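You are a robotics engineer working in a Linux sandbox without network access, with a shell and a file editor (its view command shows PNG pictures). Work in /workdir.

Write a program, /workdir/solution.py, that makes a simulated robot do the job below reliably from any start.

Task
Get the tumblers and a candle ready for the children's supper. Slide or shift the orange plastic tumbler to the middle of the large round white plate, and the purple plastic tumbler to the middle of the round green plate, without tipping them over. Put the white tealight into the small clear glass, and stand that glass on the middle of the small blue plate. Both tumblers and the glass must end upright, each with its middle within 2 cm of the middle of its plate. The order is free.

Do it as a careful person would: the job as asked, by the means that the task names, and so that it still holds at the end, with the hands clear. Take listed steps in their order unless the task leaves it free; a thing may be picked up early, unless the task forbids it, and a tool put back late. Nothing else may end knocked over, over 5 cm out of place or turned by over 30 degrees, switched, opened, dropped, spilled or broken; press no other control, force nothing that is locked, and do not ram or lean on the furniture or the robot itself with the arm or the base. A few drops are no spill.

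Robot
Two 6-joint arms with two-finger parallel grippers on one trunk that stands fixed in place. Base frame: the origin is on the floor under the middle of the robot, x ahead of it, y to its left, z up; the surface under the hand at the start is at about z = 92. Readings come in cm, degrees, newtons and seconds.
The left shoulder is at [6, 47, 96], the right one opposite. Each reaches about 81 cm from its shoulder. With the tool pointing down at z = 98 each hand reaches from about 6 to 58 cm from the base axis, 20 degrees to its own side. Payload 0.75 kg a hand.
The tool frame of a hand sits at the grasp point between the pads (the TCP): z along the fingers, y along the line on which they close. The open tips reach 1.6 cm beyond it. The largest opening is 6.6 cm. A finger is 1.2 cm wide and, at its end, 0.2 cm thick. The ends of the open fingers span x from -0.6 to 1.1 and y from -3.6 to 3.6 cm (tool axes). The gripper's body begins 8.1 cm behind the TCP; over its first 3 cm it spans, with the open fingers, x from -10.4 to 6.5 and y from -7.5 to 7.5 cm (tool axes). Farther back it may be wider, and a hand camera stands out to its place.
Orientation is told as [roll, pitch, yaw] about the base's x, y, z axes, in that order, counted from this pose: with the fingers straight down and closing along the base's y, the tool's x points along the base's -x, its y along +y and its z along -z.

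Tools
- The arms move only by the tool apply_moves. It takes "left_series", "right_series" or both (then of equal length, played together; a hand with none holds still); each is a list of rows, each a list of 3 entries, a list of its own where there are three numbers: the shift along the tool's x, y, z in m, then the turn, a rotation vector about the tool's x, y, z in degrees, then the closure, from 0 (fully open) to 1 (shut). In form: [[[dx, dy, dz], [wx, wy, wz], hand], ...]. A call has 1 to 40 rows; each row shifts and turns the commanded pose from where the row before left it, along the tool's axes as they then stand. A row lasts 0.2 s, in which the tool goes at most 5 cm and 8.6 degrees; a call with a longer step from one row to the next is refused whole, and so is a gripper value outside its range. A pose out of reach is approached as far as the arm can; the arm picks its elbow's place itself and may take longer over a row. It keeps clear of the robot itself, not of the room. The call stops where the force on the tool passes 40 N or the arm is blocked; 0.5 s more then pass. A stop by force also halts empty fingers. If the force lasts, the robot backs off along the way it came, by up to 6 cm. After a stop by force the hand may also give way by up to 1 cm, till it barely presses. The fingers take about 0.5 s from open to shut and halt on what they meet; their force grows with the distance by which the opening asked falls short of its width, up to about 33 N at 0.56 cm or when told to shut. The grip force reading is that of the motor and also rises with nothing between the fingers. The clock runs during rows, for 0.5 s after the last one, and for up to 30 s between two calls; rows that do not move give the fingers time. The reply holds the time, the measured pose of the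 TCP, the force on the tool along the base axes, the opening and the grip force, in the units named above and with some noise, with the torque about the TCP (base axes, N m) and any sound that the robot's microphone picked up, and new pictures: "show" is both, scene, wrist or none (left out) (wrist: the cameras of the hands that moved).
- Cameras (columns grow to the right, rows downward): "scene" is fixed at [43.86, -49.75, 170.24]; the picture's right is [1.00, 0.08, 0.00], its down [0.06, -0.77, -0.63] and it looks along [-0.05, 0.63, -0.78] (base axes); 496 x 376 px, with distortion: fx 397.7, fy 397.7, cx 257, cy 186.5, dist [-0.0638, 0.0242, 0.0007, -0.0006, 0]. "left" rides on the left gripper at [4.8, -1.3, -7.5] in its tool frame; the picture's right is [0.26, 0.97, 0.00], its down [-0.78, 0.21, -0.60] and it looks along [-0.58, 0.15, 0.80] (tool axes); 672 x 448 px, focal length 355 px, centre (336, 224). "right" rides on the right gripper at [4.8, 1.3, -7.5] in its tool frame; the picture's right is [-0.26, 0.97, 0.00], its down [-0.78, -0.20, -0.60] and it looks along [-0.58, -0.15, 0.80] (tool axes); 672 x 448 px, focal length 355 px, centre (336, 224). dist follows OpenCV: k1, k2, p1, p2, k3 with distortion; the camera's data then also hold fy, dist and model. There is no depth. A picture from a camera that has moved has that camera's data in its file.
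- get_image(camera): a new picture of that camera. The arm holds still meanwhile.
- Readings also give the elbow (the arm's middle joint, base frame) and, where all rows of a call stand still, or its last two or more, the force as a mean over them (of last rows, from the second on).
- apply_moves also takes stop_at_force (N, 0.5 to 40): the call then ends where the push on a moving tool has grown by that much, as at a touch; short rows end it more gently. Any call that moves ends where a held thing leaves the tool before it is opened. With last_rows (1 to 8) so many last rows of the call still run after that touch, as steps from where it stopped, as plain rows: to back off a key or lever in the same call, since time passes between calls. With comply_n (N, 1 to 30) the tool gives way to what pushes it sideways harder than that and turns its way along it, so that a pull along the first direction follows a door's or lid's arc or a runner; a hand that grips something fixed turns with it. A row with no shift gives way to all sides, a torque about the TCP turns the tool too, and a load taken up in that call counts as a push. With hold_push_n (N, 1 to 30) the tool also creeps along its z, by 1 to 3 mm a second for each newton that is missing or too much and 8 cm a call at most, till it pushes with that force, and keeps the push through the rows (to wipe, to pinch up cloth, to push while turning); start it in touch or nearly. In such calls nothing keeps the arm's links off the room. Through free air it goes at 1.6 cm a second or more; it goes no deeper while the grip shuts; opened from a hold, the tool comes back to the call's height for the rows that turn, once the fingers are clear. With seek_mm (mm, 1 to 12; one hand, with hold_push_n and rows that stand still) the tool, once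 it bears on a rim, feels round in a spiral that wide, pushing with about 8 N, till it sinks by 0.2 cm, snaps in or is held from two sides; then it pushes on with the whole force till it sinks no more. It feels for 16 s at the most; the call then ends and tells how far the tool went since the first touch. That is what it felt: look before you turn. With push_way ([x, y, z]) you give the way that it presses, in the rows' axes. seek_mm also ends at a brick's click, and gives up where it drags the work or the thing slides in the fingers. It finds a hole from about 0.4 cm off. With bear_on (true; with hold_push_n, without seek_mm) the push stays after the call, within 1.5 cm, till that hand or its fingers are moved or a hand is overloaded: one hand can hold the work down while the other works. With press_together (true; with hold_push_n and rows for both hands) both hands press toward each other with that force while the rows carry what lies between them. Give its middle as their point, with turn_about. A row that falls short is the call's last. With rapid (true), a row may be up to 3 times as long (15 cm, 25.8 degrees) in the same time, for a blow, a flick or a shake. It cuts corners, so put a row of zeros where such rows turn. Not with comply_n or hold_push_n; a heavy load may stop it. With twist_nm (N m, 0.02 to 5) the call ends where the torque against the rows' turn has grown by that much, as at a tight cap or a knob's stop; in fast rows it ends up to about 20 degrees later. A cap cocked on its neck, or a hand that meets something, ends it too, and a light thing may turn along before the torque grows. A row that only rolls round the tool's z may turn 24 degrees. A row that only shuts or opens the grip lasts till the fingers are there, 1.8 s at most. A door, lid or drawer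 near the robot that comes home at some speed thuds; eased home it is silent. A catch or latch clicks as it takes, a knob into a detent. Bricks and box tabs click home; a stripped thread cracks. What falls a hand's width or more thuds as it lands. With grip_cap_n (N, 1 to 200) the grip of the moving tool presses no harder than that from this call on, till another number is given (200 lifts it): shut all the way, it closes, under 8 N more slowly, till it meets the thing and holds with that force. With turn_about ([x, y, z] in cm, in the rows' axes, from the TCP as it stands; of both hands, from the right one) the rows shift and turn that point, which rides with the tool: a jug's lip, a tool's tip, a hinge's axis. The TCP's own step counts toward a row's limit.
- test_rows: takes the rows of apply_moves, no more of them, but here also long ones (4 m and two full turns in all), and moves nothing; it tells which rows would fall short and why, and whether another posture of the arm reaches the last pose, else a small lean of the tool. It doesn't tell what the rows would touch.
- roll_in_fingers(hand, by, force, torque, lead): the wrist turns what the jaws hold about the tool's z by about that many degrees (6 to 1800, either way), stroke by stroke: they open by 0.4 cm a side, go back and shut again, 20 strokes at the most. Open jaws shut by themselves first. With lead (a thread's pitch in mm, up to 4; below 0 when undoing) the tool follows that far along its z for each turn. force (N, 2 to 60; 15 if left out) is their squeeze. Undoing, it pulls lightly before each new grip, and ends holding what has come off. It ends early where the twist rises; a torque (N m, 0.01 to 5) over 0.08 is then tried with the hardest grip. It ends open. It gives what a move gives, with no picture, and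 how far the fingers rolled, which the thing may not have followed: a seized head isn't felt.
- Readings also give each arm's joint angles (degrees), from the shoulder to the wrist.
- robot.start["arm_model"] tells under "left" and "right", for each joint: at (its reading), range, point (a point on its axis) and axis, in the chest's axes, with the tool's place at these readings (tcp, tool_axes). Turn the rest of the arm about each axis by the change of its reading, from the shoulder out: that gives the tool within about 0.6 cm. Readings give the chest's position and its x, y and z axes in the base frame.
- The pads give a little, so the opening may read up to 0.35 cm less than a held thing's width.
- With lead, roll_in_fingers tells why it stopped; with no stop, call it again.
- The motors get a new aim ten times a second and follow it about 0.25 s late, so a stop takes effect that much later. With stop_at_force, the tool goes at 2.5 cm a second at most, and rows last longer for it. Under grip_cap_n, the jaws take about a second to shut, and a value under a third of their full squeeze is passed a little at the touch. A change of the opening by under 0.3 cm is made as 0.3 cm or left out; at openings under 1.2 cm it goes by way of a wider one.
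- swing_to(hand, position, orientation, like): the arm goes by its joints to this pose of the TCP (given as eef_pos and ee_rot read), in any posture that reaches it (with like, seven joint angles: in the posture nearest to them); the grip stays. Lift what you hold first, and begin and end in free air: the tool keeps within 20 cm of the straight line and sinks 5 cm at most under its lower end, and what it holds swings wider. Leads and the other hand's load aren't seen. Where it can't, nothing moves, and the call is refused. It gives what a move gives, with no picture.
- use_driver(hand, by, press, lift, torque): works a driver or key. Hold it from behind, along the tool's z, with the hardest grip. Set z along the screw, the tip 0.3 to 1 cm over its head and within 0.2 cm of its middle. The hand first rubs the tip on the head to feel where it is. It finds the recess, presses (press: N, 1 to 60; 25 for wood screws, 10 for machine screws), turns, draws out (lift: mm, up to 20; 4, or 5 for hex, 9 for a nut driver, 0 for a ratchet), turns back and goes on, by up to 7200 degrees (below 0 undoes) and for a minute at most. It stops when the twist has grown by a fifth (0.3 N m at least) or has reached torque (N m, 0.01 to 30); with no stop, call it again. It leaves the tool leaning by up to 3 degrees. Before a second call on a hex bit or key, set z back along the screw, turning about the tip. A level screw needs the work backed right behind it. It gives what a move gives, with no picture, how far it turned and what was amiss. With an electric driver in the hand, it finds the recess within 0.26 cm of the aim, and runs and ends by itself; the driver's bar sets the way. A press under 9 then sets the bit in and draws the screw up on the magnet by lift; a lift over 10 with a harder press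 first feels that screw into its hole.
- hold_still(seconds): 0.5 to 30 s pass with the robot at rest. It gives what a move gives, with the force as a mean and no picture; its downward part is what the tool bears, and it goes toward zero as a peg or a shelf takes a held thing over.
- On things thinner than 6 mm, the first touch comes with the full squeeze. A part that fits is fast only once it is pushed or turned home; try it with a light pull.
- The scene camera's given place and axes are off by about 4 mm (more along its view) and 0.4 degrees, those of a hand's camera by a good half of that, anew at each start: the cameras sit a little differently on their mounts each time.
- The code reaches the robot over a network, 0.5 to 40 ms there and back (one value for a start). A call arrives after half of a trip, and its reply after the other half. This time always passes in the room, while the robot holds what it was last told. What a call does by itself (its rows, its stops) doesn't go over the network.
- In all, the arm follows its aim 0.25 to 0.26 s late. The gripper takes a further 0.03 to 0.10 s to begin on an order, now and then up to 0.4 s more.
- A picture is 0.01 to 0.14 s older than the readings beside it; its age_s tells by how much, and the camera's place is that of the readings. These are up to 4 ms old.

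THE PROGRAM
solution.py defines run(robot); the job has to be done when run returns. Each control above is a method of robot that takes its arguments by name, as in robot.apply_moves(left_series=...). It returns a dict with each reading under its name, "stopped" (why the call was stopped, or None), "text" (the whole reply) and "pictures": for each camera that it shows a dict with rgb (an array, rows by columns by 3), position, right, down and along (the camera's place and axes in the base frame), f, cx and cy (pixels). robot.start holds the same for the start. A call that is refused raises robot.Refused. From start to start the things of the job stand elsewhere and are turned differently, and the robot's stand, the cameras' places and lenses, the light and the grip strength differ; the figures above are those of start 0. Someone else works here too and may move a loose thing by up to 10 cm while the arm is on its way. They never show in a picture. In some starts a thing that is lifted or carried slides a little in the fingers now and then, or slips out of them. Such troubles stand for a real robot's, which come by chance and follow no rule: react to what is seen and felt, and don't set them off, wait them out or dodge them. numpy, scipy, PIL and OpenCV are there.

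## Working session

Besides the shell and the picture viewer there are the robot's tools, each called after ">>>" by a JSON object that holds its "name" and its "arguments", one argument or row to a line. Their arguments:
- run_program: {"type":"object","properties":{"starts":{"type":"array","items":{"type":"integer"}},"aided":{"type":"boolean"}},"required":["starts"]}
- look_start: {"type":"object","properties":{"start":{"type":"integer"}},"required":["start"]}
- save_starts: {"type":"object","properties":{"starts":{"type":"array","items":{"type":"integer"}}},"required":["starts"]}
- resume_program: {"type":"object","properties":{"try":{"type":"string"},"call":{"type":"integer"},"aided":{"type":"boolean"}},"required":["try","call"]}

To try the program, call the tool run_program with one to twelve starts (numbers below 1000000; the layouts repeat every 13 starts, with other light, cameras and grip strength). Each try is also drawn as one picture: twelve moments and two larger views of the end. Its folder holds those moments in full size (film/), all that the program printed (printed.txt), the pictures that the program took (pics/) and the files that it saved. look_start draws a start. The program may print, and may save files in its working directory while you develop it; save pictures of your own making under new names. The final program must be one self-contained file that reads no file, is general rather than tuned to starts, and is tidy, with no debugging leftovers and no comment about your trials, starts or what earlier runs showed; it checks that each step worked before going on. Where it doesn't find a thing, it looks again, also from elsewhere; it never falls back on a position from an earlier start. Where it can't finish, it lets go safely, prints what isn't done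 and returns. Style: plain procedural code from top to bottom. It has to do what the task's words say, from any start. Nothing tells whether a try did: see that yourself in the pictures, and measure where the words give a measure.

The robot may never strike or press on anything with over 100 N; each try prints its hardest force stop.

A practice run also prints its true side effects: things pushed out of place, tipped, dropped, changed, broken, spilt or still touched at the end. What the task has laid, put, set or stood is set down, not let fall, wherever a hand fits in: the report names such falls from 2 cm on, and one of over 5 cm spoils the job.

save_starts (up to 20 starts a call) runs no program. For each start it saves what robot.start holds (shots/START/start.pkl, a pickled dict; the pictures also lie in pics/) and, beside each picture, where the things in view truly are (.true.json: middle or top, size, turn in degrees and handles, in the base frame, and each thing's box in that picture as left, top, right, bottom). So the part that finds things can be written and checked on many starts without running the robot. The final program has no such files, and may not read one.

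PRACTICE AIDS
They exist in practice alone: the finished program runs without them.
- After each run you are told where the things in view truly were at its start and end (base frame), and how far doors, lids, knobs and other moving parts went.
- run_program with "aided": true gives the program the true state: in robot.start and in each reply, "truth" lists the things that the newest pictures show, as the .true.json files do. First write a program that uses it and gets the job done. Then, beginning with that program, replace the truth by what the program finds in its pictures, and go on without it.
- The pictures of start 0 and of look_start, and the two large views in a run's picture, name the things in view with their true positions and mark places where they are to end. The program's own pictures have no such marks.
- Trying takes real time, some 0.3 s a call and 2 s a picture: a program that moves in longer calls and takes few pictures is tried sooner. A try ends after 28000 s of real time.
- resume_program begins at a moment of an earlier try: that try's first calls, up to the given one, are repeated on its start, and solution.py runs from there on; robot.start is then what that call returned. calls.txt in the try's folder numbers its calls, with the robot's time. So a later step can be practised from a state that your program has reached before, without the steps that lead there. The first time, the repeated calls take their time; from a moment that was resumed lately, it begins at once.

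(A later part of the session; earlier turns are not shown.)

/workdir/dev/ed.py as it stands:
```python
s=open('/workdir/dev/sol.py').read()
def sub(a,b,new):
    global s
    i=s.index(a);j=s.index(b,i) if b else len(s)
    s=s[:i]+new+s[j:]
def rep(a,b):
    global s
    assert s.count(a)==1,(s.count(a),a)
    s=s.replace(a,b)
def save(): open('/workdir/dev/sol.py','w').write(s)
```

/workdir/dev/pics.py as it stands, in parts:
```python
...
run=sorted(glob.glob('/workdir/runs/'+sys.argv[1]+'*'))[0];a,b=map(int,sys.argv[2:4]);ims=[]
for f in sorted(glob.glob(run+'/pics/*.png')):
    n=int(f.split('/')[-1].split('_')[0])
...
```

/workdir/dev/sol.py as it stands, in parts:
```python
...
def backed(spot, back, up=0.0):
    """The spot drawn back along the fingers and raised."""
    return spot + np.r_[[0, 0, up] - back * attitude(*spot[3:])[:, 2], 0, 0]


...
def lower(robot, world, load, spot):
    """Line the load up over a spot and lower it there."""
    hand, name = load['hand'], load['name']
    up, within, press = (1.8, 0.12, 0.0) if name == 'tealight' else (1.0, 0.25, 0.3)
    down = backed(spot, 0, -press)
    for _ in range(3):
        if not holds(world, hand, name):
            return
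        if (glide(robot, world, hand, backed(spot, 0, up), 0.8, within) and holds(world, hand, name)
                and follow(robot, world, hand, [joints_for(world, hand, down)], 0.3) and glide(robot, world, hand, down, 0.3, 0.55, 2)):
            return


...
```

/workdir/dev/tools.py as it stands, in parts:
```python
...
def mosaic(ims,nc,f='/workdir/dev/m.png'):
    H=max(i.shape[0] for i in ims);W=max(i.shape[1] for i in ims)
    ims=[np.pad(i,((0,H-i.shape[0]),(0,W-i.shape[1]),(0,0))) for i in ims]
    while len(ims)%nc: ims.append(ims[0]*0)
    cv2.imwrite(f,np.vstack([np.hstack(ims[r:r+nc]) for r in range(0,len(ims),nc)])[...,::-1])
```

```bash
cd /workdir/runs; echo 28;  grep -v glide 019_start28/dbg.txt | sed -n '1,/PLAN purple/p' | cut -c1-200 | head -40; sed -n '/PLAN glass/,$p' 019_start28/dbg.txt | cut -c1-220 | grep -v "glide.*op 6" | head -40
```

```text
28
[0]   obs scene gr(0.89,0.89)[42.2,-24.1,92.0] bl(1.00,1.00)[69.1,-6.9,92.0] or(1.00,1.00)[42.2,15.8,92.5] pu(0.86,0.86)[42.1,-20.8,92.5] sp(0.81,0.81)[64.2,18.3,92.0] te(0.89,0.89)[28.1,-6.9,92.0] 
[0]   obs left  [0.0, 0.0, 0.0, 0.0, 0.0, 0.0, 0.0, 0.0, 0.0]
[0]   obs right gr(0.81,0.88)[42.1,-23.7,92.0] bl(0.78,1.00)[69.0,-6.6,92.0] pu(0.92,0.92)[42.1,-20.4,92.5] te(0.75,1.00)[27.9,-6.5,92.0] [-0.2, -0.1, -0.0, -1.2, 2.5, 1.9, 0.4, -0.9, 0.1]
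[1] anchor ['left'] None t 2.3
[2] anchor ['right'] None t 3.0
[3] travel ['right'] True t 6.8
[4]   obs scene gr(0.89,0.89)[42.2,-23.8,92.0] bl(1.00,1.00)[69.2,-6.7,92.0] or(1.00,1.00)[42.3,16.1,92.5] pu(0.89,0.89)[42.3,-20.5,92.5] sp(0.86,0.86)[64.3,18.6,92.0] te(0.89,0.89)[28.1,-6.5,92.0] 
[5] travel ['right'] True t 11.5
[6]   obs right gr(0.56,1.00)[42.0,-23.8,92.0] pu(0.56,0.74)[42.0,-20.5,92.5] te(1.00,1.00)[27.9,-6.6,92.0] [-0.0, -0.1, -0.1, -1.4, 2.9, 2.9, 0.5, -0.8, -0.0]
[6] look_at [] {'purple', 'green', 'tealight'} t 12.2
[7] travel ['right'] True t 15.4
[8]   obs right te(1.00,1.00)[27.9,-6.6,92.0] [-0.0, -0.1, -0.0, -1.4, 3.0, 2.8, 0.5, -0.9, 0.0]
[8] look_at [] {'tealight'} t 16.2
[9] travel ['right'] True t 18.6
[10]   obs right gr(0.50,1.00)[42.0,-23.8,91.9] pu(0.44,0.94)[42.0,-20.5,92.6] te(1.00,1.00)[27.9,-6.5,92.0] [-0.1, -0.0, 0.2, -1.1, 2.9, 2.7, 0.6, -0.8, 0.1]
[10] look_at [] {'purple', 'green', 'tealight'} t 19.3
[11] travel ['right'] True t 22.9
[12]   obs right gr(0.81,1.00)[42.1,-23.7,91.9] pu(0.75,1.00)[42.0,-20.4,92.6] te(0.31,1.00)[27.9,-6.5,92.0] [-0.1, 0.2, -0.1, -1.3, 2.5, 2.6, 0.6, -1.0, 0.4]
[12] look_at [] {'purple', 'green', 'tealight'} t 23.6
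[13] travel ['right'] True t 27.6
[14] travel ['left'] True t 31.7
[15]   obs left wh(0.56,1.00)[42.3,20.6,92.0] or(0.83,1.00)[42.2,16.2,92.5] te(1.00,1.00)[28.0,-6.3,92.0] [-0.1, -0.0, -0.0, -1.6, -0.5, 1.6, -0.1, -0.4, 0.2]
[15] look_at [] {'orange', 'white', 'tealight'} t 32.4
[16] travel ['left'] True t 36.6
[17] travel ['right'] True t 38.8
[18]   obs right gr(0.36,1.00)[42.2,-23.6,91.9] [0.0, 0.5, -0.2, -1.2, 2.1, 2.8, 0.6, -1.0, 0.6]
[18] look_at [] {'green'} t 39.5
[19] travel ['right'] True t 43.4
[20]   obs right wh(0.83,0.86)[42.3,20.6,92.0] gr(0.31,1.00)[42.3,-23.6,91.9] bl(0.64,1.00)[69.3,-6.7,92.0] or(0.83,0.83)[42.3,16.2,92.5] gl(0.56,0.95)[45.9,3.4,92.0] [-0.1, 0.3, -0.3, -0.8, 2.4, 2.7,
[20] look_at [] {'blue', 'white', 'green', 'orange', 'glass'} t 44.1
[20] PLAN orange [42.34 20.64 92.47] ('left', array([0.77, 0.  , 2.28]), array([ 42.94,  15.84,  94.81, -30.  ,  40.  ]), array([-44.,  15., 104.,  25.,  24., 146.]))
[21] travel ['right'] True t 49.9
[22] travel ['left'] True t 55.4
[23]   obs left wh(0.83,1.00)[42.3,20.7,91.9] or(0.75,0.96)[40.2,20.3,92.5] gl(0.56,1.00)[45.9,3.2,92.1] te(0.47,1.00)[28.0,-6.2,92.0] [0.4, -0.1, -0.4, -1.5, 0.7, 1.9, 0.1, -0.8, 0.0]
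[23] come_to ['left', 'orange'] False t 56.1
[23] PLAN orange [42.27 20.7  92.4 ] ('left', array([0.77, 0.  , 2.28]), array([ 40.7 ,  19.74,  94.8 , -50.  ,  40.  ]), array([ -32.,    8.,  113.,  -29.,   23., -139.]))
[25] travel ['left'] True t 69.7
[26]   obs left wh(0.72,1.00)[42.3,20.7,91.9] or(0.94,0.94)[40.2,20.3,92.5] te(0.50,1.00)[28.0,-6.2,92.0] [0.5, -0.0, -0.4, -1.6, 0.2, 1.9, 0.1, -0.8, -0.0]
[28]   obs left wh(0.53,1.00)[42.3,20.7,91.9] or(0.75,1.00)[40.2,20.3,92.5] [0.6, -0.1, -0.4, -1.8, 0.3, 2.0, 0.1, -0.9, 0.0]
[30]   obs left wh(0.36,1.00)[42.3,20.7,91.9] or(0.56,1.00)[40.1,20.3,92.5] [0.7, -0.2, -0.3, -1.9, 0.3, 2.0, 0.1, -0.9, 0.0]
[93] PLAN glass [69.3  -6.64 92.46] ('right', array([0.71, 0.  , 2.69]), array([46.37,  3.87, 94.8 , 60.  , 45.  ]), array([ 50.,  44.,  63.,  15.,  28., 158.]))
[94] travel ['left'] True t 192.1
[95] travel ['right'] True t 196.8
[96]   obs right wh(0.50,0.90)[42.4,20.8,91.8] or(0.44,1.00)[42.8,20.8,92.5] gl(0.97,0.97)[46.0,3.3,92.1] te(0.89,0.89)[45.9,3.2,93.0] [-0.3, 0.4, -0.1, 0.1, 1.8, 2.0, 0.5, -1.0, 0.3]
[98]   obs right wh(0.42,0.88)[42.4,20.8,91.8] or(0.42,1.00)[42.8,20.8,92.5] gl(0.97,0.97)[46.0,3.3,92.1] te(0.86,0.86)[45.9,3.2,93.1] [-0.4, 0.5, -0.1, 0.3, 1.7, 1.9, 0.6, -1.0, 0.3]
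[100]   obs right wh(0.28,1.00)[42.4,20.8,91.8] gl(0.61,1.00)[46.0,3.3,92.1] te(0.86,0.86)[45.9,3.2,93.1] [-0.3, 0.5, -0.1, 0.5, 1.5, 1.7, 0.5, -1.0, 0.3]
[102]   obs right gl(0.67,1.00)[46.0,3.3,92.1] te(0.72,0.72)[45.9,3.2,93.1] [-0.3, 0.5, -0.1, 0.3, 1.7, 1.8, 0.5, -1.0, 0.3]
[103] come_to ['right', 'glass'] True t 207.4
[104]   take {'hand': 'right', 'name': 'glass', 'lean': np.float64(44.96626897448894), 'offset': array([ 0.97, -0.01,  2.59]), 'opening': 5.27, 'filled': np.True_, 'slid': False}
[106]   glide True [46.5  4.1 98.  59.8 45. ] off [-0.12  0.12  0.03  0.16 -0.35] lead [-0.2 -3.  -1.2  0.3 -0.2 -0. ] op 5.27 12.9
[111]   go_along True [46.48  4.11 98.05 59.84 44.97] [68.1  -7.21 98.05 40.   44.97] 14
[112]   obs right bl(0.58,0.91)[69.5,-6.4,91.9] gl(0.56,0.91)[66.7,-8.2,95.8] te(0.64,0.64)[67.2,-7.9,96.6] [-0.3, 0.2, -0.3, -0.0, 2.1, 1.7, 0.7, -0.8, 0.3]
[112]   load {'hand': 'right', 'name': 'glass', 'lean': np.float64(44.96626897448894), 'offset': array([ 1.88, -0.12,  2.83]), 'opening': 5.24, 'filled': np.True_, 'slid': False}
[112] carry [] [69.08 -6.53 95.28 40.   44.97] t 221.7
[113]   glide True [69.1 -6.5 96.3 40.  45. ] off [ 0.16 -0.04  0.11 -0.36  4.12] lead [-0.1 -1.2 -0.2  0.5 -0.7 -0.1] op 5.24 15.8
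[114]   glide True [69.1 -6.5 95.  40.  45. ] off [0.14 0.01 0.73 0.29 4.55] lead [-0.1 -2.2  0.5 -0.2 -0.   0.3] op 5.24 16.1
[114] lower [] None t 225.6
[118]   obs right bl(0.53,0.86)[69.4,-6.4,91.9] sp(0.44,1.00)[64.5,18.9,92.0] gl(0.72,1.00)[68.2,-7.3,92.6] te(0.81,0.81)[67.9,-7.6,93.6] [-0.3, 0.5, -0.4, -0.1, 1.9, 1.9, 0.7, -0.8, 0.2]
[118] let_go [] None t 230.3
[118] PLAN glass [69.4  -6.42 92.4 ] ('right', array([0.79, 0.  , 4.68]), array([68.8 , -6.82, 97.25, 40.  , 52.  ]), array([ 32.,  63.,  27.,  11.,  38., 165.]))
[119] travel ['right'] True t 234.1
[120]   obs right bl(0.86,1.00)[69.4,-6.4,91.9] sp(0.53,0.79)[64.5,18.9,92.0] gl(1.00,1.00)[68.2,-7.3,92.6] te(0.83,0.83)[67.8,-7.6,93.7] [-0.2, 0.4, -0.3, -0.2, 2.1, 2.2, 0.8, -0.8, 0.2]
[122]   obs right bl(0.83,1.00)[69.4,-6.4,91.9] sp(0.44,0.94)[64.5,18.9,92.0] gl(1.00,1.00)[68.2,-7.3,92.6] te(0.83,0.83)[67.8,-7.6,93.8] [-0.3, 0.3, -0.3, -0.2, 2.1, 2.1, 0.8, -0.8, 0.2]
[124]   obs right bl(0.72,0.96)[69.4,-6.4,91.8] sp(0.47,1.00)[64.5,18.9,92.0] gl(0.97,0.97)[68.2,-7.3,92.6] te(0.81,0.81)[67.8,-7.6,93.9] [-0.3, 0.4, -0.3, -0.2, 2.1, 2.1, 0.8, -0.8, 0.2]
[126]   obs right bl(0.53,0.83)[69.4,-6.4,91.8] sp(0.33,0.86)[64.5,18.9,92.0] gl(0.81,1.00)[68.2,-7.3,92.6] te(0.67,0.67)[67.7,-7.7,93.9] [-0.3, 0.3, -0.3, -0.1, 2.2, 2.0, 0.8, -0.8, 0.2]
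[128]   obs right bl(0.56,0.91)[69.4,-6.4,91.8] sp(0.39,0.93)[64.5,18.9,92.0] gl(0.86,1.00)[68.2,-7.3,92.6] te(0.81,0.81)[67.7,-7.7,94.0] [-0.2, 0.3, -0.3, -0.2, 2.2, 2.1, 0.8, -0.7, 0.2]
[129] come_to ['right', 'glass'] True t 247.3
[130]   take {'hand': 'right', 'name': 'glass', 'lean': np.float64(51.95599023851441), 'offset': array([0.73, 0.02, 4.75]), 'opening': 5.54, 'filled': np.True_, 'slid': False}
[132]   glide True [68.7 -6.8 98.1 39.9 52. ] off [-0.02 -0.01 -0.15  0.05 -0.44] lead [-0.  -2.7 -0.3  0.6 -0.5 -0.3] op 5.54 13.4
[133]   go_along True [68.73 -6.81 98.07 39.91 51.96] [69.92 -5.91 98.07 40.   51.96] 2
[134]   obs right bl(0.47,0.89)[69.4,-6.4,91.8] sp(0.36,1.00)[64.5,18.9,92.0] gl(0.78,0.97)[69.2,-6.4,93.7] te(0.86,0.86)[69.2,-6.3,94.5] [-0.1, 0.2, -0.3, -0.8, 2.6, 2.6, 0.9, -0.7, 0.3]
[134]   load {'hand': 'right', 'name': 'glass', 'lean': np.float64(51.95599023851441), 'offset': array([ 0.83, -0.01,  4.7 ]), 'opening': 5.54, 'filled': np.True_, 'slid': False}
[134] carry [] [70.03 -5.87 97.02 40.   51.96] t 252.7
[134]   glide True [70.  -5.9 98.  40.  52. ] off [-0.11  0.13  0.37 -0.2   1.82] lead [ 0.  -1.6  0.7  0.6 -1.1 -0.5] op 5.54 12.9
[135]   glide True [70.  -5.9 96.7 40.  52. ] off [0.09 0.14 0.62 0.03 2.28] lead [-0.  -0.4 -0.2 -0.1  0.2 -0.3] op 5.51 12.0
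[135] lower [] None t 255.0
[138]   obs right bl(0.47,0.71)[69.4,-6.4,91.8] sp(0.50,1.00)[64.5,18.9,92.0] gl(0.61,1.00)[69.5,-6.2,92.6] te(0.86,0.86)[69.2,-6.4,93.4] [-0.2, 0.3, -0.4, -0.6, 2.4, 2.5, 0.9, -0.7, 0.2]
[138] let_go [] None t 259.0
[138] finish ['glass'] None t 259.0
[139] travel ['right'] True t 264.4
```

```bash
cd /workdir/dev; cat calls.py; python calls.py 019_start29 94 102; sed -n '/^\[9[5-9]\]\|^\[10[0-3]\]/p' ../runs/019_start29/dbg.txt | grep -v "text\|STOPPED" | cut -c1-220; sed -n 1,12p ../runs/019_start27/dbg.txt | cut -c1-250
```

```text
import sys,glob,pickle,numpy as np
np.set_printoptions(suppress=True,precision=2,linewidth=220)
run=sorted(glob.glob('/workdir/runs/'+sys.argv[1]+'*'))[0]
L=pickle.load(open(run+'/log.pkl','rb'))
a,b=int(sys.argv[2]),int(sys.argv[3])
for e in L:
    if e[0]=='call' and a<=e[1]<=b and e[2]!='get_image':
        k,r=e[3],e[4]
        h='left' if 'left_series' in k or k.get('hand')=='left' else 'right'
        print(e[1],e[2],h,len(k.get(h+'_series',[])),'t',r['time'],'pos',r[h+'_eef_pos'],'F',r[h+'_force'],'q',r[h+'_joint angles'],'op',r[h+'_opening'],r[h+'_gripper_force'],(r['stopped'] or '')[:60])
94 apply_moves right 6 t 160.2 pos [61.16, -7.59, 99.49] F [-24.0, -19.4, -8.1] q [39.5, 40.4, 0.0, 52.9, -20.1, 43.6, -150.7] op 5.35 12.7 
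95 apply_moves right 4 t 161.5 pos [64.84, -6.56, 99.36] F [-28.7, -23.8, -8.0] q [38.2, 53.5, 0.0, 28.9, -16.7, 53.3, -155.8] op 5.35 13.1 
96 apply_moves right 1 t 162.2 pos [64.86, -6.56, 99.41] F [-27.7, -21.6, -8.3] q [38.2, 53.6, 0.0, 28.7, -16.7, 53.4, -155.8] op 5.35 12.3 
97 apply_moves right 4 t 164.8 pos [65.2, -6.65, 96.81] F [7.4, 6.1, 3.2] q [37.7, 53.8, 0.0, 33.1, -16.4, 49.1, -155.7] op 5.33 12.9 stopped in row 4 (right hand): the force on the tool passed 
98 apply_moves right 6 t 166.5 pos [65.17, -6.61, 96.8] F [-20.7, -16.0, -6.6] q [37.7, 53.2, 0.0, 34.5, -16.6, 47.8, -155.5] op 5.33 12.6 stopped in row 6 (right hand): the force on the tool passed 
99 apply_moves right 2 t 167.4 pos [65.02, -6.75, 97.46] F [-10.3, -9.3, -6.4] q [37.7, 53.0, 0.0, 33.2, -16.1, 49.8, -155.6] op 5.33 12.9 
100 apply_moves right 6 t 169.2 pos [65.26, -6.66, 96.74] F [24.9, 20.5, 9.2] q [37.7, 52.3, 0.0, 36.8, -17.7, 45.6, -153.8] op 5.33 12.3 
101 apply_moves right 2 t 170.3 pos [65.17, -6.75, 96.31] F [-8.7, -7.7, -3.8] q [37.7, 52.2, 0.0, 37.5, -17.8, 45.5, -153.7] op 6.6 0.2 
102 apply_moves right 7 t 172.3 pos [60.74, -8.27, 99.6] F [23.6, 19.6, 3.9] q [39.3, 38.4, 0.0, 56.3, -20.3, 42.3, -150.2] op 6.6 0.0 
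[95]   go_along True [ 46.6  -12.12  98.22  19.85  45.07] [66.95 -6.57 98.22 20.   45.07] 12
[96]   obs right bl(0.61,1.00)[66.2,-6.7,91.9] sp(0.39,0.93)[64.1,13.0,92.1] te(0.67,0.67)[65.9,-6.5,96.1] [0.4, -0.2, -0.0, 0.2, 2.2, -1.2, 1.2, -0.2, 0.1]
[96]   load {'hand': 'right', 'name': 'glass', 'lean': np.float64(45.07402913450608), 'offset': array([ 0.8 , -0.1 ,  2.78]), 'opening': 5.35, 'filled': np.True_, 'slid': False}
[96] carry [] [67.01 -6.56 95.19 20.   45.07] t 162.2
[98]   glide False [67.  -6.6 96.2 20.  45.1] off [ 0.12  0.13 -0.57  0.43  0.04] lead [0. 0. 0. 0. 0. 0.] op 5.33 12.6
[99]   glide True [67.  -6.6 96.2 20.  45.1] off [-0.11  0.06  0.15 -0.03 -0.53] lead [-0.  -1.   0.6 -0.5 -0.9  0.5] op 5.33 12.9
[100]   glide True [67.  -6.6 94.9 20.  45.1] off [ 0.21  0.    0.71 -0.15  1.05] lead [-0.  -0.7  1.8 -0.3 -1.1  0.1] op 5.33 12.3
[100] lower [] None t 169.2
[103]   glide True [62.7 -8.2 99.7 19.8 45.7] off [ 0.12  0.08 -0.09  0.18 -0.23] lead [ 0.  -1.9  0.6 -0.5 -0.7  0.7] op 6.6 0.0
[0]   obs scene wh(0.94,0.94)[42.7,4.6,92.0] gr(0.83,0.83)[42.3,-39.7,92.0] bl(0.81,0.81)[67.3,-24.0,92.0] or(0.94,0.94)[42.7,0.1,92.5] pu(1.00,1.00)[42.5,-36.4,92.5] sp(0.86,0.86)[65.0,2.6,92.0] gl(1.00,1.00)[30.7,-21.8,92.0] te(1.00,1.00)[40.3,-11.
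[0]   obs left  [0.0, 0.0, 0.0, 0.0, 0.0, 0.0, 0.0, 0.0, 0.0]
[0]   obs right gr(0.83,1.00)[42.3,-39.7,92.0] bl(1.00,1.00)[67.2,-24.1,92.0] pu(0.97,0.97)[42.4,-36.4,92.5] gl(0.75,1.00)[30.6,-21.8,92.0] te(0.53,1.00)[40.2,-11.6,92.0] [-0.1, 0.0, -0.0, 0.8, 0.3, 1.5, 0.3, 0.0, 0.2]
[1] anchor ['left'] None t 2.4
[2] anchor ['right'] None t 3.1
[2] PLAN orange [42.59  4.49 92.5 ] ('right', array([0.77, 0.  , 2.28]), array([43.25,  0.56, 94.78, 40.  , 40.  ]), array([  56.,   36.,   73.,  -19.,   33., -154.]))
[3] travel ['right'] True t 11.4
[4]   obs right wh(0.53,0.90)[42.5,4.6,92.0] or(0.72,1.00)[42.6,5.2,92.5] te(0.61,1.00)[40.1,-11.5,92.0] [-0.5, -0.0, -0.2, 0.6, 0.5, 0.8, 0.3, 0.4, -0.0]
[4] come_to ['right', 'orange'] False t 12.1
[4] finish ['orange'] None t 12.1
[4] PLAN purple [ 42.24 -39.62  92.47] ('right', array([0.77, 0.  , 2.28]), array([ 43.1 , -36.33,  94.79,   0.  ,  40.  ]), array([  25.,   -2.,  123.,  -37.,   26., -128.]))
[5] travel ['right'] True t 17.2
```

```bash
cd /workdir/dev; python - <<'E'
from ed import *
rep("""    down = backed(spot, 0, -press)
    for _ in range(3):""","""    down = backed(spot, 0, -press)
    for _ in range(5):""")
save()
E
cat > ends.py <<'E'
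import sys,os
from tools import *
ims=[]
for run in sorted(sum([glob.glob('/workdir/runs/'+a+'*') for a in sys.argv[1:]],[])):
    fs=sorted(glob.glob(run+'/pics/*.png'));h=[f for f in fs if 'scene' not in f][-1];s=[f for f in fs if 'scene' in f][-1]
    a=cv2.resize(cv2.imread(h)[...,::-1].copy(),(336,224),interpolation=cv2.INTER_AREA);b=cv2.imread(s)[...,::-1]
    b=cv2.resize(b[120:376,40:424].copy(),(336,224),interpolation=cv2.INTER_AREA)
    im=np.hstack([a,b]);cv2.putText(im,os.path.basename(run),(5,215),0,.6,(0,255,255),2);ims.append(im)
mosaic(ims,2)
E
rm -f m.png; python ends.py 017_start20 017_start22 017_start23 017_start24 017_start25 019_start21 019_start26 019_start27 019_start29
```

```text
(no output)
```

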